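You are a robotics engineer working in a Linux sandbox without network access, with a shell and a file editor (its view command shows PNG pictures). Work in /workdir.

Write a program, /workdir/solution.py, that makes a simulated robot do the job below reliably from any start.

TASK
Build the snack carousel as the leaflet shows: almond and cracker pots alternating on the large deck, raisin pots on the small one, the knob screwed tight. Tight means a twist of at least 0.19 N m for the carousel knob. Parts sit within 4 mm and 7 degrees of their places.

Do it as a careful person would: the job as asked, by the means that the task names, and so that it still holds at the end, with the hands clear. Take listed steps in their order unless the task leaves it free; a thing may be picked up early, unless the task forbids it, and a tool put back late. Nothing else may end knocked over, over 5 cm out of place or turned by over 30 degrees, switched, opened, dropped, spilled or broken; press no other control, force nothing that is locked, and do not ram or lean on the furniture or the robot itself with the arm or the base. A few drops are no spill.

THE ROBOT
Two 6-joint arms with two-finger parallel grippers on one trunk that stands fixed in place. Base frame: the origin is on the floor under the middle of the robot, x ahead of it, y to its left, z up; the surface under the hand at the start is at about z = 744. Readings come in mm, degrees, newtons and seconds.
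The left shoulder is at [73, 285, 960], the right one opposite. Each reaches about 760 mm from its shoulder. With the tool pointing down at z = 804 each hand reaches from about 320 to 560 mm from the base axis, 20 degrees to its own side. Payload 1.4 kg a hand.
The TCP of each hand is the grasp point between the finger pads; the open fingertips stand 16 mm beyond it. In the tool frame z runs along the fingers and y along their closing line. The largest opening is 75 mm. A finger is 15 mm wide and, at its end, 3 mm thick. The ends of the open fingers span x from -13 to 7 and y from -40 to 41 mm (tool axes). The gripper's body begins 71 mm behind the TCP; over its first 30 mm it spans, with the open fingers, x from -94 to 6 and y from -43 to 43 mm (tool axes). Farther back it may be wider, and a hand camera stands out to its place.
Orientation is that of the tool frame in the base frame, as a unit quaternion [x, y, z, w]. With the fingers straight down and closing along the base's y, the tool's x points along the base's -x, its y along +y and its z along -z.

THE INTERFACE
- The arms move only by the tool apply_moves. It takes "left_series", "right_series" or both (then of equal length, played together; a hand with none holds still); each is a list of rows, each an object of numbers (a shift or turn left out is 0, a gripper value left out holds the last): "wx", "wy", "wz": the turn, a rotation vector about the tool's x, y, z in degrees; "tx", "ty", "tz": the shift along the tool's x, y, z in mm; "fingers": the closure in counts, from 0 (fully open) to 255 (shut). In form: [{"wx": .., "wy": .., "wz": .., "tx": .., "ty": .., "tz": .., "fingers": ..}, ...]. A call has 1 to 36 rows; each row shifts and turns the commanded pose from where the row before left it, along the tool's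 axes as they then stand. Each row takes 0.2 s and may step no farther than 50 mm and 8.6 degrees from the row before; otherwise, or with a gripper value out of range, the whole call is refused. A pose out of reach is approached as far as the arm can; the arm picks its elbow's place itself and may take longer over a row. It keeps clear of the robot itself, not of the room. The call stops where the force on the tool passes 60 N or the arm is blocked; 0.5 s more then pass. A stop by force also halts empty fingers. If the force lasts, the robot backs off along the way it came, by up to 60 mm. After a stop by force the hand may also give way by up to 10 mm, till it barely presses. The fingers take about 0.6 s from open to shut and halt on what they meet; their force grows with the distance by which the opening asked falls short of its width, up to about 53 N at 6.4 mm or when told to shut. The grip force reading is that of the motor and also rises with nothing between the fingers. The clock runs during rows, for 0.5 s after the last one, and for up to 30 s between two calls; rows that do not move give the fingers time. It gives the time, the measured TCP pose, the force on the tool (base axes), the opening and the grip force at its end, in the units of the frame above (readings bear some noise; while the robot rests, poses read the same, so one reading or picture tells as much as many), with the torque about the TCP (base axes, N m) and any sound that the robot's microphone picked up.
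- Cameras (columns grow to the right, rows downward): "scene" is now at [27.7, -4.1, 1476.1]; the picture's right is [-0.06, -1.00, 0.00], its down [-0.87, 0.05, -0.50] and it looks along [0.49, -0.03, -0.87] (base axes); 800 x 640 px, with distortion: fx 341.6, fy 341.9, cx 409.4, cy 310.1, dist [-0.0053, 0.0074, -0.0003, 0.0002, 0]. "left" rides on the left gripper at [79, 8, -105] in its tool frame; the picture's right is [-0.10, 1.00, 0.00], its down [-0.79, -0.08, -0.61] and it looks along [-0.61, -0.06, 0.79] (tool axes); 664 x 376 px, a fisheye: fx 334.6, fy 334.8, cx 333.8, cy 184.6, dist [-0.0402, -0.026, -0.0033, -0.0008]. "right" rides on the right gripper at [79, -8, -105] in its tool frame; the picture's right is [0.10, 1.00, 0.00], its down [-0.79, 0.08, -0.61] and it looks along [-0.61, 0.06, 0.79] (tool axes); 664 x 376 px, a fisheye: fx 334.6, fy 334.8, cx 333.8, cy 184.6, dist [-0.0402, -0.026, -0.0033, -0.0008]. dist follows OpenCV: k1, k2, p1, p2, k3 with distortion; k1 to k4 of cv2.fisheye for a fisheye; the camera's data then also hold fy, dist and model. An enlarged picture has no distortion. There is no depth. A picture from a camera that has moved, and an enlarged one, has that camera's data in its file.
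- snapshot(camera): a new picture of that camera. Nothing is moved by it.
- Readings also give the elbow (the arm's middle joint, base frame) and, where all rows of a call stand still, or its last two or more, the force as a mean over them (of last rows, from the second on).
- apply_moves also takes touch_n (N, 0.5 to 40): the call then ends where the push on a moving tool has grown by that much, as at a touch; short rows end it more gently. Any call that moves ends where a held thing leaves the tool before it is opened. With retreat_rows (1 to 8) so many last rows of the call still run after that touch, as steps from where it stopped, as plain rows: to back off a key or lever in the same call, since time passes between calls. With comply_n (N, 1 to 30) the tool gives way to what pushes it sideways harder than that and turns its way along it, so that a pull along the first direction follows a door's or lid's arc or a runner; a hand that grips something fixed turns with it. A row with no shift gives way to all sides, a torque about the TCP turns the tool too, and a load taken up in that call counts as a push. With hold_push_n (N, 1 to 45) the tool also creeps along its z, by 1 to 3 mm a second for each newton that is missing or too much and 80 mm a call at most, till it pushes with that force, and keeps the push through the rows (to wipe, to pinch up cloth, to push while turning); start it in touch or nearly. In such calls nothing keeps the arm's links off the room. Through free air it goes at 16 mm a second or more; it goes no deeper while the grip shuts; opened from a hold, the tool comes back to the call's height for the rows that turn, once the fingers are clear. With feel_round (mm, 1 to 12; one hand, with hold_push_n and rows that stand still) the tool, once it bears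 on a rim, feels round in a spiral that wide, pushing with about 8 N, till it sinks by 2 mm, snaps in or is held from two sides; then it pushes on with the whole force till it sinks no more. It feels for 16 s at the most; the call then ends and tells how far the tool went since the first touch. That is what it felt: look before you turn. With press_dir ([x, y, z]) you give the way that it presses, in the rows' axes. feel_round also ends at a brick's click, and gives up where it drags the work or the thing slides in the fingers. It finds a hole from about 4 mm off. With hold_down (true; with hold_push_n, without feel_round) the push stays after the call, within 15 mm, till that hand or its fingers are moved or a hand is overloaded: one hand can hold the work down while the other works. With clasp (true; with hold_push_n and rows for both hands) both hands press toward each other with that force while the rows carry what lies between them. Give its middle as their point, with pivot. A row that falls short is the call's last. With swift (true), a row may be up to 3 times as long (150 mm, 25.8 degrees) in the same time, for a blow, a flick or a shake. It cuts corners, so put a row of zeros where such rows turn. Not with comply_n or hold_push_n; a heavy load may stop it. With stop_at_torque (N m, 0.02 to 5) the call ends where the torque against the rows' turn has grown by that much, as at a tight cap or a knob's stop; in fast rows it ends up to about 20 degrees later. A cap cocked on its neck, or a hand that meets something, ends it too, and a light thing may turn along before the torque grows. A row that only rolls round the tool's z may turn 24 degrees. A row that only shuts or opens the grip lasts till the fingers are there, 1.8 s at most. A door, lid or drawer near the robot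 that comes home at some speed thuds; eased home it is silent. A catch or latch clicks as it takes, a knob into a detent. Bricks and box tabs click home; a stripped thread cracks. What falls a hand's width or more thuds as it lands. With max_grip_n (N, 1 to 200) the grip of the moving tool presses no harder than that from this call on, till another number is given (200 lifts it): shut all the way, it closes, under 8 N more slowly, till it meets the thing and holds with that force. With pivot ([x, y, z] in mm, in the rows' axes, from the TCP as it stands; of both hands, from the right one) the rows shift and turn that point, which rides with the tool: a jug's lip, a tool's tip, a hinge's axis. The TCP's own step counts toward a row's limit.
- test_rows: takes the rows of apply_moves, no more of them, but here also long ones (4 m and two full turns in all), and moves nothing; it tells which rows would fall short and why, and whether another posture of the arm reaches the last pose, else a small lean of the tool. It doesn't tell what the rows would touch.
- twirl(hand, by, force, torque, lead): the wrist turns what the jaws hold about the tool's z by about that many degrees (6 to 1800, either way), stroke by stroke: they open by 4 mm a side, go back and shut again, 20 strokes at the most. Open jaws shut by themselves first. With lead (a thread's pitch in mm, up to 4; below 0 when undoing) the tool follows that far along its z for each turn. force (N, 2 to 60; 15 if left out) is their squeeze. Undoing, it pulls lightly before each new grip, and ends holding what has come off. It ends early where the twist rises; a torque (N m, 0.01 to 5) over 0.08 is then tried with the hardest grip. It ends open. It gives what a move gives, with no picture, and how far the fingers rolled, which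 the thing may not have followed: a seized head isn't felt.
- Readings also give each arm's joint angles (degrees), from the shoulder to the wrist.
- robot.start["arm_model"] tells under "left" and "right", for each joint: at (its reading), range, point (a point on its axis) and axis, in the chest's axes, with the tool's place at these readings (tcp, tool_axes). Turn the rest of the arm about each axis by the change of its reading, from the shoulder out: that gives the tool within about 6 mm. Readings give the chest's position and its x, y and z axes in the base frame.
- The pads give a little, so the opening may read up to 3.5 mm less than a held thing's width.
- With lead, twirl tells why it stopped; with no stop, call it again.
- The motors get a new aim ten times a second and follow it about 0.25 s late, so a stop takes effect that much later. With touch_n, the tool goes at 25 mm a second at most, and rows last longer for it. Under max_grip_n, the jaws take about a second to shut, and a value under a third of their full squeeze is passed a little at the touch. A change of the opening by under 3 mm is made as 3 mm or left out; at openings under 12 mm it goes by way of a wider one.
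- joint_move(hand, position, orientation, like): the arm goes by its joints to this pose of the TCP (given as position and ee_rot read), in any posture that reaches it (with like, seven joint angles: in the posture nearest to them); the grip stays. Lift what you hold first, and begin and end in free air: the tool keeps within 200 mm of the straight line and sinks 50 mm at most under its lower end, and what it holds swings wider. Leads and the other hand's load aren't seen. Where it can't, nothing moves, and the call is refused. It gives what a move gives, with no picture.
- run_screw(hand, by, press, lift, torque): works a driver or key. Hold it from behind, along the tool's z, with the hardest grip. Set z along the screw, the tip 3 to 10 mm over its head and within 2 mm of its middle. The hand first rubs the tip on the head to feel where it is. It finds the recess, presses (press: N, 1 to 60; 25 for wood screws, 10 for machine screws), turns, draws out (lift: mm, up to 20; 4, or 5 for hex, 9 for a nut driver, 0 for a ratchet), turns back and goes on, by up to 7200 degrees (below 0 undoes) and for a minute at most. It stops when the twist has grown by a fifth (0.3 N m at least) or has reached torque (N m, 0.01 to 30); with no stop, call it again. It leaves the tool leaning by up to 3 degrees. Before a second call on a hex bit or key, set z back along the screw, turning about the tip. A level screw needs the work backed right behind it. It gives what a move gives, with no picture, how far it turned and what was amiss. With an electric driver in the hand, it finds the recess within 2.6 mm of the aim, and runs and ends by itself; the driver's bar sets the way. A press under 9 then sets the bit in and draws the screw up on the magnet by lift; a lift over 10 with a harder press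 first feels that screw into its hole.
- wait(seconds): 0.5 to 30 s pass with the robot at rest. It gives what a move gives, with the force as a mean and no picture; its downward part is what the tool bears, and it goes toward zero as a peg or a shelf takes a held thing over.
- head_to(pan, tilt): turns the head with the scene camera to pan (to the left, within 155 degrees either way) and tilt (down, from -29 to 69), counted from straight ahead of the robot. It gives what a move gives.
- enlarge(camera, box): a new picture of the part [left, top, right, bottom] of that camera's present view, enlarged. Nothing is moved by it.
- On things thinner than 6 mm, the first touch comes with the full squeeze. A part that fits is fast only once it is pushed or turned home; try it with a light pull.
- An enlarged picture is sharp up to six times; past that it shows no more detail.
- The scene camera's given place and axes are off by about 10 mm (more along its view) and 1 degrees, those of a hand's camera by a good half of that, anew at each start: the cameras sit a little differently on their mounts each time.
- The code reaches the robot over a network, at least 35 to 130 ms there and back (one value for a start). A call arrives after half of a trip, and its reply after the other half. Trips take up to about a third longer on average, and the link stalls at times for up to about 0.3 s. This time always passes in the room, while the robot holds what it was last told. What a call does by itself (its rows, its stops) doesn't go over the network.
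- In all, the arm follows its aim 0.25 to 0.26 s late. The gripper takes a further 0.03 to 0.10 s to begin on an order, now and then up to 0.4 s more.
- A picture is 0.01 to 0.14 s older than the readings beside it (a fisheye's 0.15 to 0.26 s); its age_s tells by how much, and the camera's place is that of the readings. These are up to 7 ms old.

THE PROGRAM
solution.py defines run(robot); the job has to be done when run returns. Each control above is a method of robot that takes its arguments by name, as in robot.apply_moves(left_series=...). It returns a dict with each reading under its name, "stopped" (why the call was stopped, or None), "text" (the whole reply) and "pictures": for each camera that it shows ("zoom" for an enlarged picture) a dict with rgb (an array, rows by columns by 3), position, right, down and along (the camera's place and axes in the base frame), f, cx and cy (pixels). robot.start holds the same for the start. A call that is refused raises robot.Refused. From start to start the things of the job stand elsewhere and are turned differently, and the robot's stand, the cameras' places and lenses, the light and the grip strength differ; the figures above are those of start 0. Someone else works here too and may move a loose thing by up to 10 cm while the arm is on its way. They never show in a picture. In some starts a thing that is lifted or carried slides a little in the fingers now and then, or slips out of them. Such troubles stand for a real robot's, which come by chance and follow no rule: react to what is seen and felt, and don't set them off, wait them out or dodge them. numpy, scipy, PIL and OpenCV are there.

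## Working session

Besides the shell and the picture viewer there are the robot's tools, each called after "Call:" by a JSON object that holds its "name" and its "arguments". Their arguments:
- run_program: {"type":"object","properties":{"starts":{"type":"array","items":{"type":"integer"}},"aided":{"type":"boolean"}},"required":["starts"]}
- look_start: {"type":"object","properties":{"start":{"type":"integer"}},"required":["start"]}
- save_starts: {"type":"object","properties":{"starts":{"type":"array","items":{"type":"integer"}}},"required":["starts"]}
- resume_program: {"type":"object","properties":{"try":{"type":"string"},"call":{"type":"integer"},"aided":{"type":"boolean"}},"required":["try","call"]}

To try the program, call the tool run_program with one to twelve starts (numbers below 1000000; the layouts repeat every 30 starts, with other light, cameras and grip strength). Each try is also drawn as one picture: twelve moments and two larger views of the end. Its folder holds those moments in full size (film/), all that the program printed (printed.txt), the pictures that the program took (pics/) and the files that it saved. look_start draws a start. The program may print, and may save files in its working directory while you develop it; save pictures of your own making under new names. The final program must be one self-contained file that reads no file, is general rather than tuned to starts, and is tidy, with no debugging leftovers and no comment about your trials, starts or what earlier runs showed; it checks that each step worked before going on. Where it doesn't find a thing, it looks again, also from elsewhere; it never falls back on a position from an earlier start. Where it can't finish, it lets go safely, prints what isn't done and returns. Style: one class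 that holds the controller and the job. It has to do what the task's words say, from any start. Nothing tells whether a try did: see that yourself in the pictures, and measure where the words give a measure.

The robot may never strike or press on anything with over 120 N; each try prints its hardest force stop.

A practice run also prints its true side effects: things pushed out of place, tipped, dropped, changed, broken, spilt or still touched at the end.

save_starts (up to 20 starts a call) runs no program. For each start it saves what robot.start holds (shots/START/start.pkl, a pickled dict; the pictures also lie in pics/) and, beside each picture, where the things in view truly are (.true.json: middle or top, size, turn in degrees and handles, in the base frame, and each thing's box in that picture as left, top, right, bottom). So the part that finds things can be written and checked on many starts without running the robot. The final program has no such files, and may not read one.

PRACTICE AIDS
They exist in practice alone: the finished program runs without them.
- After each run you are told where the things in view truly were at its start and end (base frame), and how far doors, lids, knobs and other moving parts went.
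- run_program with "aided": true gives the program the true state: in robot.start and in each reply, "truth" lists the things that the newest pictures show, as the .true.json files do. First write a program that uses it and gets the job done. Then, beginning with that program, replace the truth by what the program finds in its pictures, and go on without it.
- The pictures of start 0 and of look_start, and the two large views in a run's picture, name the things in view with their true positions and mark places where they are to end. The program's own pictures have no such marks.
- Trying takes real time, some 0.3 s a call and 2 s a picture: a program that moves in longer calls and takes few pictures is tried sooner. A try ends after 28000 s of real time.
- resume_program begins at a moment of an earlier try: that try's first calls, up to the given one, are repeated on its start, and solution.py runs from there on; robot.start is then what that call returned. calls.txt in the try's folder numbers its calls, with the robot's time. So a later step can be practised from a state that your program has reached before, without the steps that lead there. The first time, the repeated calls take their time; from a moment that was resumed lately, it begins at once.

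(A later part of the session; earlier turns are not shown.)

```bash
cd /workdir && cat src/a_kin.py src/b_shapes.py
```

```text
import contextlib
import copy
import itertools
from functools import cache, cached_property

import cv2
import numpy as np
from scipy import ndimage, optimize
from scipy.spatial.distance import cdist
from scipy.spatial.transform import Rotation

UP = np.array([0.0, 0.0, 1.0])
TABLE = 740.0  # The world frame is laid so that the table top has this height; arms and cameras are fitted to it.

# ---------------------------------------------------------------- geometry


def unit(v):
    v = np.asarray(v, float)
    return v / np.maximum(np.linalg.norm(v, axis=-1, keepdims=True), 1e-12)


def norm(v):
    return np.linalg.norm(v, axis=-1)


def frame(rot=np.eye(3), pos=np.zeros(3)):
    """4x4 poses from rotation matrices and positions."""
    pose = np.zeros(np.broadcast_shapes(np.shape(rot)[:-2], np.shape(pos)[:-1]) + (4, 4))
    pose[..., :3, :3], pose[..., :3, 3], pose[..., 3, 3] = rot, pos, 1
    return pose


def inverse(pose):
    return frame(pose[:3, :3].T, -pose[:3, :3].T @ pose[:3, 3])


def carry(pose, points):
    """Points taken through a pose, or through each of many poses."""
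    return np.asarray(points) @ np.swapaxes(pose[..., :3, :3], -1, -2) + (
        pose[:3, 3] if pose.ndim == 2 else pose[..., None, :3, 3])


def rotation(turn):
    """Rotation matrices from rotation vectors in degrees."""
    return Rotation.from_rotvec(np.radians(turn).reshape(-1, 3)).as_matrix().reshape(np.shape(turn) + (3,))


def spin(axis, degrees):
    return rotation(unit(axis) * np.asarray(degrees, float)[..., None])


def turn_of(rot):
    """Rotation vector in degrees."""
    return np.degrees(Rotation.from_matrix(rot).as_rotvec())


def turn_about(point, rot):
    return frame(rot, point - rot @ point)


def shifted(pose, by):
    return frame(pose[..., :3, :3], pose[..., :3, 3] + by)


def nudge(about, values):
    """The motion that turns about a point by a rotation vector (degrees) and then shifts."""
    return shifted(turn_about(about, rotation(values[3:6])), values[:3])


def difference(pose, other):
    """Shift and turn that lead from the other pose to this one."""
    return np.concatenate([pose[..., :3, 3] - other[:3, 3], turn_of(pose[..., :3, :3] @ other[:3, :3].T)], -1)


def angle_between(a, b):
    return np.degrees(np.arccos(np.clip(np.sum(unit(a) * unit(b), -1), -1, 1)))


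def aligning(a, b):
    """The shortest rotation that takes direction a to direction b."""
    axis = np.cross(unit(a), unit(b))
    if norm(axis) < 1e-9:
        return np.eye(3) if np.dot(a, b) > 0 else spin(across(a)[0], 180)
    return spin(axis, angle_between(a, b))


def across(axis):
    """Two unit vectors square to the axis and to each other."""
    first = unit(np.cross([0, 1.0, 0] if abs(axis[1]) < 0.9 else [0, 0, 1.0], axis))
    return first, np.cross(axis, first)


def blend(a, b, share):
    turn = Rotation.from_matrix(a[:3, :3].T @ b[:3, :3]).as_rotvec()
    return frame(a[:3, :3] @ Rotation.from_rotvec(turn * share).as_matrix(),
                 a[:3, 3] + share * (b[:3, 3] - a[:3, 3]))


def line_of_poses(a, b, step, step_degrees):
    count = max(norm(b[:3, 3] - a[:3, 3]) / step,
                norm(turn_of(a[:3, :3].T @ b[:3, :3])) / step_degrees)
    count = max(1, int(np.ceil(count - 1e-6)))
    return [blend(a, b, (i + 1) / count) for i in range(count)]


# -------------------------------------------------------------------- arms


class Kinematics:
    """Closed-form kinematics of one arm. Joints: yaw, shoulder, elbow, wrist pitch, wrist yaw, roll."""

    def __init__(self, side, model, chest):
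        point, axis = np.array(model["point"]) + chest, np.array(model["axis"])
        self.sign = 1.0 if side == "right" else -1.0
        self.limits = np.delete(np.array(model["range"]), 2, axis=0)
        self.base = np.append(point[0, :2], point[1, 2])
        self.shoulder = norm(point[1] - self.base)
        self.upper = norm(point[3] - point[1])
        self.fore = norm(point[4] - point[3])
        self.bend = np.radians(model["at"][3] - angle_between(point[3] - point[1], point[4] - point[3]))
        wrist = point[5] + axis[5] * np.dot(point[6] - point[5], axis[5])
        self.link = norm(wrist - point[4])
        self.wrist_in_tool = np.array(model["tool_axes"]) @ (wrist - chest - model["tcp"])

    def solve(self, poses):
        """Joint angles for many poses, and how far the elbow is from being stretched (degrees)."""
        rot, z = poses[:, :3, :3], poses[:, :3, 2]
        wrist = poses[:, :3, 3] + rot @ self.wrist_in_tool
        yaw = np.arctan2(wrist[:, 1] - self.base[1], wrist[:, 0] - self.base[0])
        out = np.stack([np.cos(yaw), np.sin(yaw), 0 * yaw], 1)
        side = np.cross(UP, out)
        sideways = np.sum(z * side, 1)
        link = unit(z - sideways[:, None] * side)
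        pitch = np.arctan2(np.sum(link * out, 1), link[:, 2]) % (2 * np.pi)
        knuckle = wrist - self.link * link - self.base
        ahead, high = np.sum(knuckle * out, 1) - self.shoulder, knuckle[:, 2]
        cosine = (ahead ** 2 + high ** 2 - self.upper ** 2 - self.fore ** 2) / (2 * self.upper * self.fore)
        fold = np.arccos(np.clip(cosine, -1, 0.94))
        lift = np.arctan2(ahead, high) - np.arctan2(self.fore * np.sin(fold), self.upper + self.fore * np.cos(fold))
        rest_x = np.cross(side, link)
        roll = np.arctan2(np.sum(np.cross(rest_x, rot[:, :, 0]) * z, 1), np.sum(rest_x * rot[:, :, 0], 1))
        joints = np.stack([self.sign * yaw, lift, fold + self.bend, pitch - lift - fold - self.bend,
                           np.pi / 2 - self.sign * np.arcsin(np.clip(sideways, -1, 1)), self.sign * roll], 1)
        return np.degrees(joints), np.degrees(fold) - 200 * np.maximum(cosine - 0.94, 0)

    def chain(self, joints):
        """Tool poses for many joint angles, and the places of shoulder, elbow, knuckle and wrist."""
        yaw, lift, fold, pitch, swing, roll = np.radians(joints).T[..., None]
        out = np.hstack([np.cos(yaw), self.sign * np.sin(yaw), 0 * yaw])
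        side = np.cross(UP, out)

        def ray(angle):
            return np.sin(angle) * out + np.cos(angle) * UP

        link = ray(lift + fold + pitch)
        steps = [self.shoulder * out, self.upper * ray(lift), self.fore * ray(lift + fold - self.bend), self.link * link]
        places = self.base + np.cumsum(np.stack(steps, 1), 1)
        z = np.sin(swing) * link + self.sign * np.cos(swing) * side
        rest_x = np.cross(side, link)
        x = np.cos(roll) * rest_x + self.sign * np.sin(roll) * np.cross(z, rest_x)
        rot = np.stack([x, np.cross(z, x), z], 2)
        return frame(rot, places[:, 3] - rot @ self.wrist_in_tool), places

    def torques(self, joints, load):
        """What the weight of the links and of a load (kg) puts on the four middle joints, in N m."""
        poses, places = self.chain(joints)
        shoulder, elbow, knuckle, wrist = places.transpose(1, 0, 2)
        x, _, z, tip = poses[:, :3].transpose(2, 0, 1)
        side = unit(np.cross(UP, shoulder - self.base))
        masses = [(1.3, (shoulder + elbow) / 2), (1.0, (elbow + knuckle) / 2), (0.4, 0.3 * knuckle + 0.7 * wrist),
                  (1.1, wrist + 64 * z + 6 * x), (load, tip)]
        levers = np.stack([sum(mass * (place - places[:, i]) for mass, place in masses[i:]) for i in range(4)], 1)
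        axes = np.stack([side, side, side, self.sign * unit(np.cross(side, z))], 1)
        return np.sum(np.cross(levers, -0.00981 * UP) * axes, 2)


class Arm:
    """What one arm reads and was told, with a model of how far it truly is from that.

    The model's values: shift and turn of the arm's base, joint offsets, sag per torque, play of the
    first joint, and shift and turn of the camera on its mount."""

    TYPICAL = np.r_[0, 0, 0, 0, -0.9, 0, 0, 0, 0.7, 0, 0, 0, 0.06, -0.1, 0.97, 1.35, -0.12, np.zeros(6)]
    SPREAD = np.r_[[15] * 3, [0.7] * 3, [1] * 3, [2.5] * 3, 0.1, 0.15, 0.4, 0.5, 0.06, [0.7] * 3, [0.2] * 3]
    WANDER = np.r_[np.zeros(6), [0.04] * 3, [0.08] * 3, np.zeros(11)]
    FRICTION = np.array([0.14, 0.3, 0.1, 0.07, 0.12, 0.17])  # Degrees by which each joint stops short.

    def __init__(self, side, start):
        self.side = side
        self.kinematics = Kinematics(side, start["arm_model"][side], np.array(start["chest position"]))
        self.errors = self.TYPICAL.copy()
        self.angles, self.slack, self.lead = None, 0.0, 0.0
        self.held = None
        self.read(start)
        self.command = self.reading
        self.mount = inverse(self.reading) @ View(start["pictures"][side]).pose

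    def read(self, reply):
        self.reading = frame(Rotation.from_quat(reply[self.side + "_ee_rot"]).as_matrix(), reply[self.side + "_position"])
        self.width = reply[self.side + "_width"]
        self.torque = np.array(reply[self.side + "_wrist_torque"])
        self.force = np.array(reply[self.side + "_ft_force"])
        angles = np.delete(reply[self.side + "_joint angles"], 2)
        # The angles come rounded; the tool's pose gives the finer digits.
        poses = self.kinematics.chain(angles + 0.1 * np.eye(7, 6, -1))[0]
        weights = np.array([1, 1, 1, 0.6, 0.6, 0.6])
        slopes = difference(poses[1:], poses[0]) / 0.1 * weights
        angles += np.linalg.solve(slopes @ slopes.T + 3 * np.eye(6), slopes @ (difference(self.reading, poses[0]) * weights))
        if self.angles is not None:
            self.slack = np.clip(self.slack + (angles[0] - self.angles[0]) / 0.11, -1, 1)
        self.angles = angles

    def adjust(self, change):
        self.errors = self.errors + change

    def deviation(self, joints, errors, slack):
        """How far the true joint angles lie from the read ones."""
        sag = errors[..., 12:16] * self.kinematics.torques(joints, self.held.mass if self.held else 0)
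        return errors[..., 6:12] + np.column_stack([errors[..., 16] * slack + 0 * sag[:, 0], sag, 0 * sag[:, 0]])

    def cameras(self, angles, slack, errors):
        """True poses of the hand's camera at these readings, for many values of the model."""
        joints = angles + errors[:, 6:12]
        tools = self.kinematics.chain(angles + self.deviation(joints, errors, slack))[0]
        bases = shifted(turn_about(self.kinematics.base, rotation(errors[:, 3:6])), errors[:, :3])
        return bases @ tools @ frame(rotation(errors[:, 20:]) @ self.mount[:3, :3], self.mount[:3, 3] + errors[:, 17:20])

    def camera(self, view):
        """The true pose of the camera for a view, and its slopes by the model's values."""
        poses = self.cameras(view.angles, view.slack, self.errors + 0.01 * np.eye(24, 23, -1))
        return poses[0], difference(poses[1:], poses[0]).T / 0.01

    @property
    def base(self):
        return nudge(self.kinematics.base, self.errors[:6])

    @property
    def lens(self):
        """The camera's true pose in the tool frame."""
        return nudge(self.mount[:3, 3], self.errors[17:]) @ self.mount

    @property
    def joints(self):
        return self.angles + self.deviation(self.angles[None] + self.errors[6:12], self.errors, self.slack)[0]

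    @property
    def tool(self):
        return self.chain(self.joints[None])[0][0]

    def chain(self, joints):
        poses, places = self.kinematics.chain(joints)
        return self.base @ poses, carry(self.base, places)

    def solve(self, poses):
        """True joint angles for true tool poses, and the room left to the nearest limit (degrees)."""
        joints, fold = self.kinematics.solve(inverse(self.base) @ poses)
        low, high = self.kinematics.limits.T
        offsets = self.errors[6:12]
        room = np.minimum(joints - low - np.maximum(offsets, 0), high + np.minimum(offsets, 0) - joints).min(1)
        return joints, np.minimum(room - 2, (fold - 22) / 2)

    def commands(self, tools):
        """The poses to ask for so that the tool truly goes through these, and the reading to expect at the end."""
        joints = self.solve(np.array(tools))[0]
        aims = joints - self.deviation(joints, self.errors, self.slack)
        leads = []
        for step in np.diff(np.vstack([self.angles, aims]), axis=0):
            self.lead = np.clip(self.lead + 4 * step, -self.FRICTION, self.FRICTION)
            leads.append(self.lead)
        *commands, expected = self.kinematics.chain(np.vstack([aims + leads, aims[-1]]))[0]
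        return commands, expected


# ------------------------------------------------------------------- parts
# Every part is a set of drums (x, y, bottom, top, radius below, radius above, bore), in mm at scale 1.

POTS = ("almond pot", "cracker pot", "raisin pot")
DECKS = ("large deck", "small deck")
WASHERS = ("bearing", "long spacer", "short spacer", "collar")


def ring_of(count, distance, drum):
    angles = 2 * np.pi * np.arange(count) / count
    return [(distance * np.cos(a), distance * np.sin(a), *drum) for a in angles]


LARGE_POT = [(0, 0, 48, 60, 24, 24, 0), (0, 0, 0, 48, 23.2, 23.2, 0)]
DRUMS = {kind: np.array(drums, float) for kind, drums in {
    "almond pot": LARGE_POT,
    "cracker pot": LARGE_POT,
    "raisin pot": [(0, 0, 34.2, 46, 20, 20, 0), (0, 0, 0, 34.2, 19, 19, 0)],
    "bearing": [(0, 0, 0, 12, 23.9, 23.9, 5.3)],
    "long spacer": [(0, 0, 0, 40, 12, 12, 5.3)],
    "short spacer": [(0, 0, 0, 18, 12, 12, 5.3)],
    "collar": [(0, 0, 0, 9.4, 14.3, 14.3, 5.35)],
    "knob": [(0, 0, 19.5, 34, 19, 19, 0), (0, 0, 34, 40, 19, 13, 0), (0, 0, 14, 19.5, 12.5, 19, 0),
             (0, 0, 0, 14, 11, 11, 4.3)],
    "large deck": [(0, 0, 0, 7.4, 101, 101, 5.35), (0, 0, 7.9, 38, 15, 15, 5.35),
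                   *ring_of(6, 70, (7.8, 13.8, 28.55, 28.55, 25.45))],
    "small deck": [(0, 0, 0, 7.4, 78, 78, 5.35), (0, 0, 7.9, 34, 15, 15, 5.35),
                   *ring_of(3, 50, (7.8, 13.8, 24.55, 24.55, 21.45))],
    "foot": [(0, 0, 0, 20, 75, 75, 0), (0, 0, 20, 172, 5, 5, 0), (0, 0, 172, 184, 4, 4, 0)],
}.items()}
MASSES = {"large deck": 0.27, "small deck": 0.16, "almond pot": 0.07, "cracker pot": 0.07, "raisin pot": 0.04,
          "bearing": 0.08, "knob": 0.04}
TOP, BOTTOM, BORE_TOP, BORE_BOTTOM, FLANK = range(5)


class Part:
    """A part at a pose; its origin is the middle of its underside, its z the axis."""

    def __init__(self, kind, pose, scale):
        self.kind, self.pose, self.scale = kind, pose, scale

    @classmethod
    def around(cls, kind, middle, axis, scale):
        part = cls(kind, frame(aligning(UP, axis), middle), scale)
        return part.at(shifted(part.pose, -part.axis * part.height / 2))

    def at(self, pose):
        return Part(self.kind, pose, self.scale)

    def adjust(self, change):
        self.pose = nudge(self.middle, change) @ self.pose

    @property
    def mass(self):
        return MASSES.get(self.kind, 0.01) * self.scale ** 3

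    @property
    def drums(self):
        return DRUMS[self.kind] * self.scale

    @property
    def height(self):
        return self.drums[:, 3].max()

    @property
    def radius(self):
        return self.drums[0, 4]

    @property
    def girth(self):
        """Its width where it is gripped."""
        return 2 * self.drums[int(self.kind in DECKS), 4]

    @property
    def axis(self):
        return self.pose[:3, 2]

    @property
    def middle(self):
        return self.on_axis(self.height / 2)

    @property
    def core(self):
        """The middle of its first drum."""
        return self.on_axis(self.drums[0, 2:4].mean())

    @property
    def top(self):
        return self.on_axis(self.height)

    @property
    def tilt(self):
        return angle_between(self.axis, UP)

    @property
    def lowest(self):
        """Height of the lowest point."""
        drums, upright = self.drums, self.axis[2]
        return self.pose[2, 3] + (drums[:, 2:4] * upright - drums[:, 4:6] * np.sqrt(max(0, 1 - upright ** 2))).min()

    @property
    def flipped(self):
        return self.at(self.pose @ turn_about(self.height / 2 * UP, spin([1, 0, 0], 180)))

    def on_axis(self, height):
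        return self.pose[:3, 3] + height * self.axis

    def rims(self):
        """For each of the main drums, points round its rims and its flank."""
        for x, y, z0, z1, radius, _, _ in self.drums[:2 if self.kind in DECKS else 4]:
            angles = np.linspace(0, 2 * np.pi, int(6 + radius / 2.5), endpoint=False)
            heights = np.linspace(z0, z1, 2 + int((z1 - z0) / 25))
            yield carry(self.pose, [(x + radius * np.cos(a), y + radius * np.sin(a), z) for z in heights for a in angles])

    def distance(self, points):
        """Signed distance of points from the part's surface."""
        local = carry(inverse(self.pose), points)[..., None, :]
        drums = self.drums
        radial = norm(local[..., :2] - drums[:, :2]) - drums[:, 4:6].mean(1)
        axial = np.maximum(drums[:, 2] - local[..., 2], local[..., 2] - drums[:, 3])
        outside = np.hypot(np.maximum(radial, 0), np.maximum(axial, 0))
        return (outside + np.minimum(np.maximum(radial, axial), 0)).min(-1)

    def hides(self, points, eye, margin=-0.08):
        """Which points (in the part's own frame, as is the eye) lie behind it."""
        x, y, z0, z1, r0, r1, bore = self.drums.T
        way = eye - points
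        rise = np.where(np.abs(way[:, 2:]) < 1e-6, 1e-6, way[:, 2:])
        ends = np.stack([(z0 - margin - points[:, 2:]) / rise, (z1 + margin - points[:, 2:]) / rise])
        first, last = np.maximum(ends.min(0), 0), np.minimum(ends.max(0), 1)
        px, py, dx, dy = points[:, :1] - x, points[:, 1:2] - y, way[:, :1], way[:, 1:2]
        nearest = np.clip(-(px * dx + py * dy) / (dx * dx + dy * dy + 1e-9), first, last)
        t = np.stack([first, last, nearest])
        radial = np.hypot(px + t * dx, py + t * dy)
        wall = r0 + (r1 - r0) * (points[:, 2:] + t * rise - z0) / (z1 - z0) + margin
        return ((first < last) & (radial < wall).any(0) & (radial[:2].max(0) > bore - margin)).any(1)

    def outline(self, eye, spacing):
        """Visible edge points and their tangents in the part's own frame, each with (drum, edge, is a crease)."""
        eye = carry(inverse(self.pose), eye)
        points, tangents, tags = [], [], []
        for index, (x, y, z0, z1, r0, r1, bore) in enumerate(self.drums):
            bearing = np.arctan2(eye[1] - y, eye[0] - x)
            grazing = (r0 + (r1 - r0) * (eye[2] - z0) / (z1 - z0)) / max(np.hypot(eye[0] - x, eye[1] - y), 1e-6)
            for edge, z, r in ((TOP, z1, r1), (BOTTOM, z0, r0), (BORE_TOP, z1, bore), (BORE_BOTTOM, z0, bore)):
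                face_seen = eye[2] > z if edge in (TOP, BORE_TOP) else eye[2] < z
                if r == 0 or (edge >= BORE_TOP and not face_seen and bore < z1 - z0):
                    continue
                count = int(np.clip(2 * np.pi * r / spacing, 14, 120))
                a = 2 * np.pi * np.arange(count) / count
                out = np.stack([np.cos(a), np.sin(a), 0 * a], 1)
                wall_seen = np.cos(a - bearing) > grazing
                points.append([x, y, z] + r * out)
                tangents.append(out[:, [1, 0, 2]] * [-1, 1, 0])
                tags.append(np.stack([0 * a + index, 0 * a + edge, (wall_seen != (edge >= BORE_TOP)) == face_seen], 1))
            if abs(grazing) < 0.97:
                count = max(2, int((z1 - z0) * np.hypot(*unit(eye)[:2]) / spacing))
                for a in bearing + np.arccos(grazing) * np.array([-1, 1]):
                    out = np.array([np.cos(a), np.sin(a), 0])
                    along = (r1 - r0) * out + (z1 - z0) * UP
                    points.append([x, y, z0] + r0 * out + ((np.arange(count) + 0.5) / count)[:, None] * along)
                    tangents.append(np.tile(unit(along), (count, 1)))
                    tags.append(np.tile([index, FLANK, 0], (count, 1)))
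        points, tangents, tags = np.vstack(points), np.vstack(tangents), np.vstack(tags).astype(int)
        seen = ~self.hides(points, eye)
        return points[seen], tangents[seen], tags[seen]


# -------------------------------------------------------------------- hand
# In the tool frame, with y counted outward from a finger's inner face.

FINGER_OUTLINE = np.array([(-47.6, 2.1, -32.2), (-17.1, 0, 1.35), (-4.2, -0.07, 15.38), (5.93, 0, 15.5),
                           (6.57, 2.6, 15.92), (6.45, 7.06, -8.6), (6.8, 7.6, -12.32), (6.8, 21.76, -46.22)])
# Rows of balls that fill a finger: z, radius, first x, last x, count.
FINGER_ROWS = [(14.5, 1.5, -3.5, 4.5, 3), (9, 2, -8, 4, 3), (2, 2.6, -14, 3.5, 4), (-7, 3.6, -21, 2.5, 4),
               (-18, 5.3, -31, 0.7, 4), (-31, 8, -41, -2, 4), (-46, 11, -56, -5, 4), (-67, 12.5, -78, -6, 5)]
FINGER_BALLS = np.array([(x, r, z, r) for z, r, first, last, count in FINGER_ROWS
                         for x in np.linspace(first, last, count)])
BODY_BALLS = np.array([*((x, y, -82, 11) for x in (-83, -63, -44, -24, -5) for y in (-32, -16, 0, 16, 32)),
                       (-44, 0, -118, 36), (-78, 0, -105, 18), *((x, 0, -120, 7) for x in range(0, 71, 12)),
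                       (86, 0, -113, 16)], float)
# Balls along the links: shares of shoulder, elbow, knuckle and wrist in their places, and their radii.
LINK_SHARES = np.array([(0.5, 0.5, 0, 0), (0.25, 0.75, 0, 0), *((0, 1 - s, s, 0) for s in np.arange(7) / 6),
                        (0, 0, 0.5, 0.5), (0, 0, 0, 1)])
LINK_RADII = np.array([40, 45, 60, 55, 50, 45, 42, 42, 45, 48, 48])


def hand_balls(arm, opening):
    """Balls (x, y, z, radius) that fill the hand and its camera."""
    finger = FINGER_BALLS + [0, opening / 2, 0, 0]
    body = BODY_BALLS.copy()
    body[:, 1] += arm.mount[1, 3] * np.clip(body[:, 0] / arm.mount[0, 3], 0, 1)
    return np.vstack([finger, finger * [1, -1, 1, 1], body])


def arm_balls(arm, joints, balls):
    """Middles and radii of balls that fill the arm, led by the given ones that ride on the tool."""
    poses, places = arm.chain(joints)
    return np.concatenate([carry(poses, balls[:, :3]), LINK_SHARES @ places], 1), np.r_[balls[:, 3], LINK_RADII]


def finger_edges(opening):
    """Points along both fingers' outlines, as the hand's camera sees them, and their tangents."""
    points, tangents = [], []
    for a, b in zip(FINGER_OUTLINE, FINGER_OUTLINE[1:]):
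        count = max(2, int(norm(b - a) / 3))
        points += [a + (b - a) * (i + 0.5) / count + [0, opening / 2, 0] for i in range(count)]
        tangents += [unit(b - a)] * count
    points, tangents = np.array(points), np.array(tangents)
    return np.vstack([points, points * [1, -1, 1]]), np.vstack([tangents, tangents * [-1, 1, -1]])
```

```bash
cd /workdir && cat src/c_view.py src/d_estimate.py
```

```text
# ---------------------------------------------------------------- pictures


def sample(image, pixels):
    grid = np.asarray(pixels, np.float32).reshape(-1, pixels.shape[-2], 2)
    values = cv2.remap(image, grid, None, cv2.INTER_LINEAR, borderMode=cv2.BORDER_REPLICATE)
    return values.reshape(pixels.shape[:-1] + image.shape[2:])


class View:
    """A picture with its camera."""

    def __init__(self, picture, carrier=None):
        self.rgb, self.carrier = picture["rgb"], carrier
        if isinstance(carrier, Arm):
            self.angles, self.slack, self.opening = carrier.angles, carrier.slack, carrier.width
        axes = np.stack([picture["right"], picture["down"], picture["along"]], 1)
        self.pose = frame(Rotation.from_matrix(axes).as_matrix(), picture["position"])
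        self.focal = np.array([picture["f"], picture.get("fy", picture["f"])], float)
        self.middle = np.array([picture["cx"], picture["cy"]], float)
        self.fisheye = picture.get("model") == "fisheye"
        self.dist = np.array(picture.get("dist", np.zeros(5)), float)
        self.size = np.array(self.rgb.shape[1::-1])
        self.blocked = np.zeros(self.rgb.shape[:2], np.uint8)

    @property
    def eye(self):
        return self.pose[:3, 3]

    @cached_property
    def tones(self):
        """Brightness and two colour differences, the latter stressed so that shadows count less."""
        smooth = cv2.GaussianBlur(self.rgb.astype(np.float32), (0, 0), 0.8)
        return smooth @ np.array([[1 / 3, 1, 0.4], [1 / 3, -1, 0.4], [1 / 3, 0, -0.8]], np.float32)

    @cached_property
    def grain(self):
        """Edge strength (0 to 1) times the cosine and sine of twice the edge normal's direction."""
        dx, dy = (cv2.Sobel(self.tones, cv2.CV_32F, i, 1 - i, scale=1 / 8) for i in (1, 0))
        grain = np.dstack([np.sum(dx * dx - dy * dy, 2), np.sum(2 * dx * dy, 2)])
        grain = cv2.GaussianBlur(grain, (0, 0), 1.2) / (self.tones[..., :1] + 25) ** 2
        return grain / (norm(grain)[..., None] + 0.03 ** 2)

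    def project(self, points, pose=None):
        pose = self.pose if pose is None else pose
        local = (np.asarray(points, float) - pose[:3, 3]) @ pose[:3, :3]
        k = self.dist
        if self.fisheye:
            radius = np.maximum(np.hypot(local[..., 0], local[..., 1]), 1e-9)
            t = np.minimum(np.arctan2(radius, local[..., 2]), 1.3)
            flat = local[..., :2] * (t * np.polyval([*k[::-1], 1], t * t) / radius)[..., None]
        else:
            flat = local[..., :2] / np.maximum(local[..., 2:], 1.0)
            if k.any():
                r2 = np.sum(flat ** 2, -1, keepdims=True)
                flat = flat * (1 + k[0] * r2 + k[1] * r2 ** 2 + 2 * (flat @ k[[3, 2]])[..., None]) + r2 * k[[3, 2]]
        return flat * self.focal + self.middle

    def rays(self, pixels):
        flat = (np.asarray(pixels, float) - self.middle) / self.focal
        if self.fisheye:
            bent = t = np.maximum(norm(flat), 1e-9)
            for _ in range(8):
                t = bent / np.polyval([*self.dist[::-1], 1], np.minimum(t * t, 1.7))
            flat = flat * (np.tan(np.minimum(t, 1.4)) / bent)[..., None]
        return unit(np.concatenate([flat, np.ones_like(flat[..., :1])], -1)) @ self.pose[:3, :3].T

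    def at_height(self, pixels, z):
        rays = self.rays(pixels)
        return self.eye + rays * (z - self.eye[2]) / rays[..., 2:]

    def pixels_per_mm(self, point):
        return self.focal[0] / norm(point - self.eye)

    def shows(self, points, border=3, pose=None):
        """Which points lie in the picture and clear of the robot."""
        pixels = self.project(points, pose)
        inside = np.all((pixels >= border) & (pixels < self.size - 1 - border), -1)
        if self.fisheye:
            inside &= norm(pixels - self.middle) < 0.9 * self.focal[0]
        index = np.clip(np.round(pixels), 0, self.size - 1).astype(int)
        return inside & (self.blocked[index[..., 1], index[..., 0]] == 0)

    def block_fingers(self):
        self.blocked[:] = 0
        finger = np.vstack([FINGER_OUTLINE, (8, 25, -58), (-10, 25, -80), (-70, 0, -56)]) + [0, self.opening / 2, 0]
        body = np.array([(8, 62, -56), (8, -62, -56), (8, -62, -90), (8, 62, -90)], float)
        for corners in (finger, finger * [1, -1, 1], body):
            border = np.linspace(corners, np.roll(corners, -1, 0), 6, axis=1).reshape(-1, 3)
            border = [np.round(self.project(border, self.carrier.lens)).astype(np.int32)]
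            cv2.fillPoly(self.blocked, border, 1)
            cv2.polylines(self.blocked, border, True, 1, int(5 + self.focal[0] / 200))


class Edges:
    """Points of an outline in one view, each paired with the nearest edge in the picture."""

    def __init__(self, view, points, tangents, trust, reach):
        self.view, self.points, self.trust = view, points, trust
        self.pixels = view.project(points)
        self.flow = (view.project(points[:, None] + 0.1 * np.eye(3)) - self.pixels[:, None]) / 0.1
        along = unit(np.einsum("pi,pij->pj", tangents, self.flow))
        self.normals = along[:, ::-1] * [1, -1]
        self.tolerance = 0.6 * reach
        self.offsets, contrast = self.search(along, reach) if reach and len(points) else np.zeros((2, len(points)))
        self.weights = trust * np.clip(contrast / 0.05 - 0.2, 0, 1)

    @classmethod
    def of(cls, view, part, reach, others=(), spacing=4):
        local, tangents, tags = part.outline(view.eye, max(1.2, spacing / view.pixels_per_mm(part.middle)))
        points, trust = carry(part.pose, local), edge_trust(part.kind, tags)
        seen = view.shows(points) & (trust > 0)
        for other in in_front_of(part, others, view.eye) if seen.any() else ():
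            back = inverse(other.pose)
            seen &= ~other.hides(carry(back, points), carry(back, view.eye), 0.8)
        edges = cls(view, points[seen], tangents[seen] @ part.pose[:3, :3].T, trust[seen], reach)
        edges.drums, edges.share_in_view = tags[seen, 0], trust[seen].sum() / max(trust.sum(), 1e-9)
        return edges

    def search(self, along, reach):
        steps = np.arange(-np.ceil(reach) - 2, np.ceil(reach) + 2.1, 0.5)
        line = self.pixels[:, None] + steps[:, None] * self.normals[:, None]
        profile = sum(sample(self.view.tones, line + k * along[:, None]) for k in (-1.5, 0, 1.5)) / 3
        slope = norm(profile[:, 3:] - profile[:, :-3]) / 1.5
        steps = (steps[3:] + steps[:-3]) / 2
        contrast = slope / (profile[:, :, 0].mean(1, keepdims=True) + 25)
        peak = (slope[:, 1:-1] >= slope[:, :-2]) & (slope[:, 1:-1] > slope[:, 2:])
        merit = (contrast / (contrast + 0.08) * np.exp(-0.5 * (steps / reach) ** 2))[:, 1:-1] * peak
        row, best = np.arange(len(line)), merit.argmax(1) + 1
        before, here, after = (slope[row, best + k] for k in (-1, 0, 1))
        fine = np.clip(0.5 * (after - before) / np.maximum(2 * here - before - after, 1e-6), -1, 1)
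        return steps[best] + 0.5 * fine, contrast[row, best] * peak.any(1)

    def slopes(self, about):
        """How far each point moves toward its edge as the outline shifts, turns and grows (percent) about a point."""
        push, lever = np.einsum("pij,pj->pi", self.flow, self.normals), self.points - about
        return np.column_stack([push, np.radians(np.cross(lever, push)), np.sum(lever * push, 1) / 100])

    def equations(self, slopes, step):
        """Normal equations for the step onto the edges, with outliers held down."""
        misses = (self.offsets - slopes @ step) / self.tolerance
        weighted = slopes.T * self.weights / (1 + misses ** 2) ** 2 / max(self.tolerance, 1) ** 2
        return weighted @ slopes, weighted @ self.offsets

    @property
    def met(self):
        return np.sum(self.weights * np.exp(-0.5 * (self.offsets / self.tolerance) ** 2))


def support(found):
    """The share of these outlines that lies on an edge."""
    return sum(edges.met for edges in found) / (sum(edges.trust.sum() for edges in found) + 4)


def edge_trust(kind, tags):
    """Glass, bright metal and the creases of plain parts show poor edges."""
    drum, edge, crease = tags.T
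    trust = np.where(crease & (edge < BORE_TOP), 0.4, 1.0)
    if kind in POTS:
        trust[drum == 1] *= 0.2
    elif kind == "bearing":
        trust = np.where((edge == BOTTOM) | (edge == FLANK), 0.2, 1.0)
    elif kind == "knob":
        trust[crease == 1] = 0.15
    elif kind in DECKS:
        trust[(drum > 1) & (crease == 1)] = 0
        trust[drum < 2] *= 0.5
    return trust


def in_front_of(part, others, eye):
    others = [other for other in others if other is not part]
    if not others:
        return []
    sights = np.array([thing.middle - eye for thing in (part, *others)])
    spreads = np.degrees([np.hypot(thing.radius, thing.height / 2) for thing in (part, *others)] / norm(sights))
    return [others[i] for i in np.flatnonzero(angle_between(sights[1:], sights[0]) < spreads[1:] + spreads[0])]


def step_onto(found, about, moved, spread):
    """A shift and turn toward the edges; what has been moved so far is drawn to zero as the spread says."""
    step, prior = np.zeros(6), np.diag(np.maximum(spread, 1e-4) ** -2.0)
    slopes = [edges.slopes(about)[:, :6] for edges in found]
    for _ in range(3):
        terms = [edges.equations(slope, step) for edges, slope in zip(found, slopes)]
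        step = np.linalg.solve(prior + sum(term[0] for term in terms), sum(term[1] for term in terms) - prior @ moved)
    return step


def fit_part(part, views, spread, reaches, others=()):
    """A copy of the part moved onto its edges; spread tells how freely it may shift (mm) and turn (degrees)."""
    others = [other for other in others if other is not part]
    part, moved = part.at(part.pose), np.zeros(6)
    for reach in reaches:
        step = step_onto([Edges.of(view, part, reach, others) for view in views], part.middle, moved, spread)
        part.adjust(step)
        moved += step
    return part


def fit_mount(views, mount):
    """The camera's true pose in the tool frame, from the fingers, which alone stay sharp in the mean of many views."""
    mean = copy.copy(views[0])
    mean.tones = np.mean([view.tones for view in views], 0)
    points, tangents = finger_edges(np.mean([view.opening for view in views]))
    mean.pose = mount
    normals = Edges(mean, points, tangents, np.ones(len(points)), 1).normals
    shifts = np.mgrid[-18:19:2, -18:19:2, -18:19:2].reshape(3, -1).T
    pixels = mean.project(points - shifts[:, None])
    shade = np.log(cv2.GaussianBlur(mean.tones[..., 0], (0, 0), 1.5) + 10)
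    mean.pose = shifted(mount, shifts[np.sum(sample(shade, pixels + 3 * normals) - sample(shade, pixels - 3 * normals), 1).argmax()])
    for reach in (6, 4, 3, 2, 2):
        edges = Edges(mean, points, tangents, np.ones(len(points)), reach)
        mean.pose = nudge(mean.eye, -step_onto([edges], mean.eye, difference(mount, mean.pose), [12] * 3 + [1.2] * 3)) @ mean.pose
    return mean.pose, support([edges])


def doubled(normals):
    return np.stack([normals[..., 0] ** 2 - normals[..., 1] ** 2, 2 * normals[..., 0] * normals[..., 1]], -1)


# ---------------------------------------------------------------- estimate


class Head:
    """The scene camera's true pose."""

    SPREAD = np.array([15, 15, 25, 1.2, 1.2, 1.2])

    def __init__(self, pose):
        self.pose = pose

    def adjust(self, change):
        self.pose = nudge(self.pose[:3, 3], change) @ self.pose

    def camera(self, view):
        return self.pose, np.eye(6)


class Estimate:
    """One Kalman filter over the parts' size (percent), the cameras, the arms' errors and the parts' poses."""

    # No picture tells a part's shift, turn and size better than this, for the shapes are not exact.
    SHAPE_NOISE = np.diag(np.array([0.12, 0.12, 0.12, 0.15, 0.15, 0.15, 0.25]) ** 2)

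    def __init__(self, scale):
        self.scale = scale
        self.owners, self.covariance = [], np.zeros((0, 0))
        self.enter(self, [4])

    def slots(self, thing):
        return [i for i, owner in enumerate(self.owners) if owner is thing]

    def forget(self, thing):
        keep = [i for i, owner in enumerate(self.owners) if owner is not thing]
        self.owners, self.covariance = [self.owners[i] for i in keep], self.covariance[np.ix_(keep, keep)]

    def enter(self, thing, spread):
        self.forget(thing)
        self.owners += [thing] * len(spread)
        self.covariance = np.pad(self.covariance, (0, len(spread)))
        self.loosen(thing, spread)

    def loosen(self, thing, spread):
        """Allows that a thing has changed by about so much."""
        self.covariance[self.slots(thing), self.slots(thing)] += np.square(spread)

    def loosen_together(self, parts, shift, turn):
        """Allows that these parts have slid as one, and turned about the first one's axis, by about so much."""
        slots = sum((self.slots(part) for part in parts), [])
        turning = np.concatenate([np.r_[np.radians(np.cross(UP, part.middle - parts[0].middle)), UP] for part in parts])
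        modes = np.vstack([shift * np.tile(np.eye(2, 6), len(parts)), turn * turning])
        self.covariance[np.ix_(slots, slots)] += modes.T @ modes

    def adjust(self, change):
        growth = np.exp(change[0] / 100)
        self.scale *= growth
        for part in {owner for owner in self.owners if isinstance(owner, Part)}:
            part.pose, part.scale = shifted(part.pose, (part.pose[2, 3] - TABLE) * (growth - 1) * UP), self.scale

    def apply(self, change, view):
        for thing in dict.fromkeys(self.owners):
            thing.adjust(change[self.slots(thing)])
        view.pose, view.slopes = view.carrier.camera(view)

    def link(self, view, part):
        """How the part seems to shift, turn and grow in the view as the filter's values change."""
        link = np.zeros((7, len(self.owners)))
        link[:6, self.slots(part)] = np.eye(6)
        link[[2, 6], self.slots(self)] = (part.middle[2] - TABLE) / 100, 1
        link[:6, self.slots(view.carrier)] = -view.slopes
        link[:3, self.slots(view.carrier)] -= np.radians(np.cross(view.slopes[3:].T, part.middle - view.eye)).T
        return link

    def best_guess(self, view, parts, hiding):
        """Of many changes that the filter finds likely, the one that puts the outlines on edges best."""
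        found = [(part, Edges.of(view, part, 0, hiding, 7)) for part in parts]
        flows = []
        for part, edges in found:
            link, lever = self.link(view, part), edges.points - part.middle
            moves = link[:3].T + np.radians(np.cross(link[3:6].T, lever[:, None])) + link[6:].T * lever[:, None] / 100
            flows.append(moves @ edges.flow)
        sure = np.flatnonzero(np.concatenate([edges.trust for _, edges in found]) > 0.45)
        sure = sure[::len(sure) // 300 + 1]
        if len(sure) < 20:
            return np.zeros(len(self.owners))
        pixels = np.vstack([edges.pixels for _, edges in found])[sure]
        wanted = doubled(np.vstack([edges.normals for _, edges in found])[sure])
        variances, axes = np.linalg.eigh(self.covariance)
        root = axes * np.sqrt(np.maximum(variances, 0))
        mixes, sizes, modes = np.linalg.svd(root.T @ np.hstack(np.concatenate(flows)[sure]), full_matrices=False)
        modes, swings = (sizes[:8, None] * modes[:8]).reshape(8, -1, 2), sizes[:8] / np.sqrt(len(sure)) + 1e-6
        random = np.random.default_rng(0)
        guesses = 1.3 * random.normal(size=(int(np.clip(60 * np.prod(np.hypot(1, swings / 2.5)), 200, 30000)), 8))
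        for blur in (4, 2.5, 1.5):
            grain = cv2.GaussianBlur(view.grain * (view.blocked == 0)[..., None], (0, 0), blur)
            scores = np.concatenate([np.einsum("gpk,pk->g", sample(grain, pixels + np.tensordot(some, modes, 1)), wanted)
                                     for some in np.array_split(guesses, 10)])
            best = guesses[np.argsort(0.001 * np.sum(guesses ** 2, 1) - scores / len(sure))[:40]]
            guesses = (best + np.minimum(0.5 * blur / swings, 0.6) * random.normal(size=(60, *best.shape))).reshape(-1, 8)
        return root @ mixes[:, :8] @ best[0]

    def observe(self, view, parts, hiding, reaches=(4, 2, 2), search=False, least=0.45):
        """Corrects the filter by what the view shows of these parts, unless they fit badly. Tells whether it did."""
        change = np.zeros(len(self.owners))
        self.apply(change, view)
        parts = [part for part in parts if Edges.of(view, part, 0, hiding).trust.sum() > 8]
        if not parts:
            return False
        if search:
            change = self.best_guess(view, parts, hiding)
            self.apply(change, view)
        for reach in reaches:
            found = [Edges.of(view, part, reach, hiding) for part in parts]
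            sightings = [(edges, edges.slopes(part.middle), self.link(view, part))
                         for part, edges in zip(parts, found) if support([edges]) > 0.6 * least]
            step = 0 * change
            for _ in range(3):
                information, pull = 0 * self.covariance, 0 * change
                for edges, slopes, link in sightings:
                    weight, draw = edges.equations(slopes, link @ step)
                    eased = link.T @ np.linalg.inv(np.eye(7) + weight @ self.SHAPE_NOISE)
                    information += eased @ weight @ link
                    pull += eased @ draw
                covariance = np.linalg.solve(np.eye(len(change)) + self.covariance @ information, self.covariance)
                step = covariance @ (information @ change + pull) - change
            self.apply(step, view)
            change += step
        if support(found) < least:
            self.apply(-change, view)
            return False
        self.covariance = (covariance + covariance.T) / 2
        return True
```

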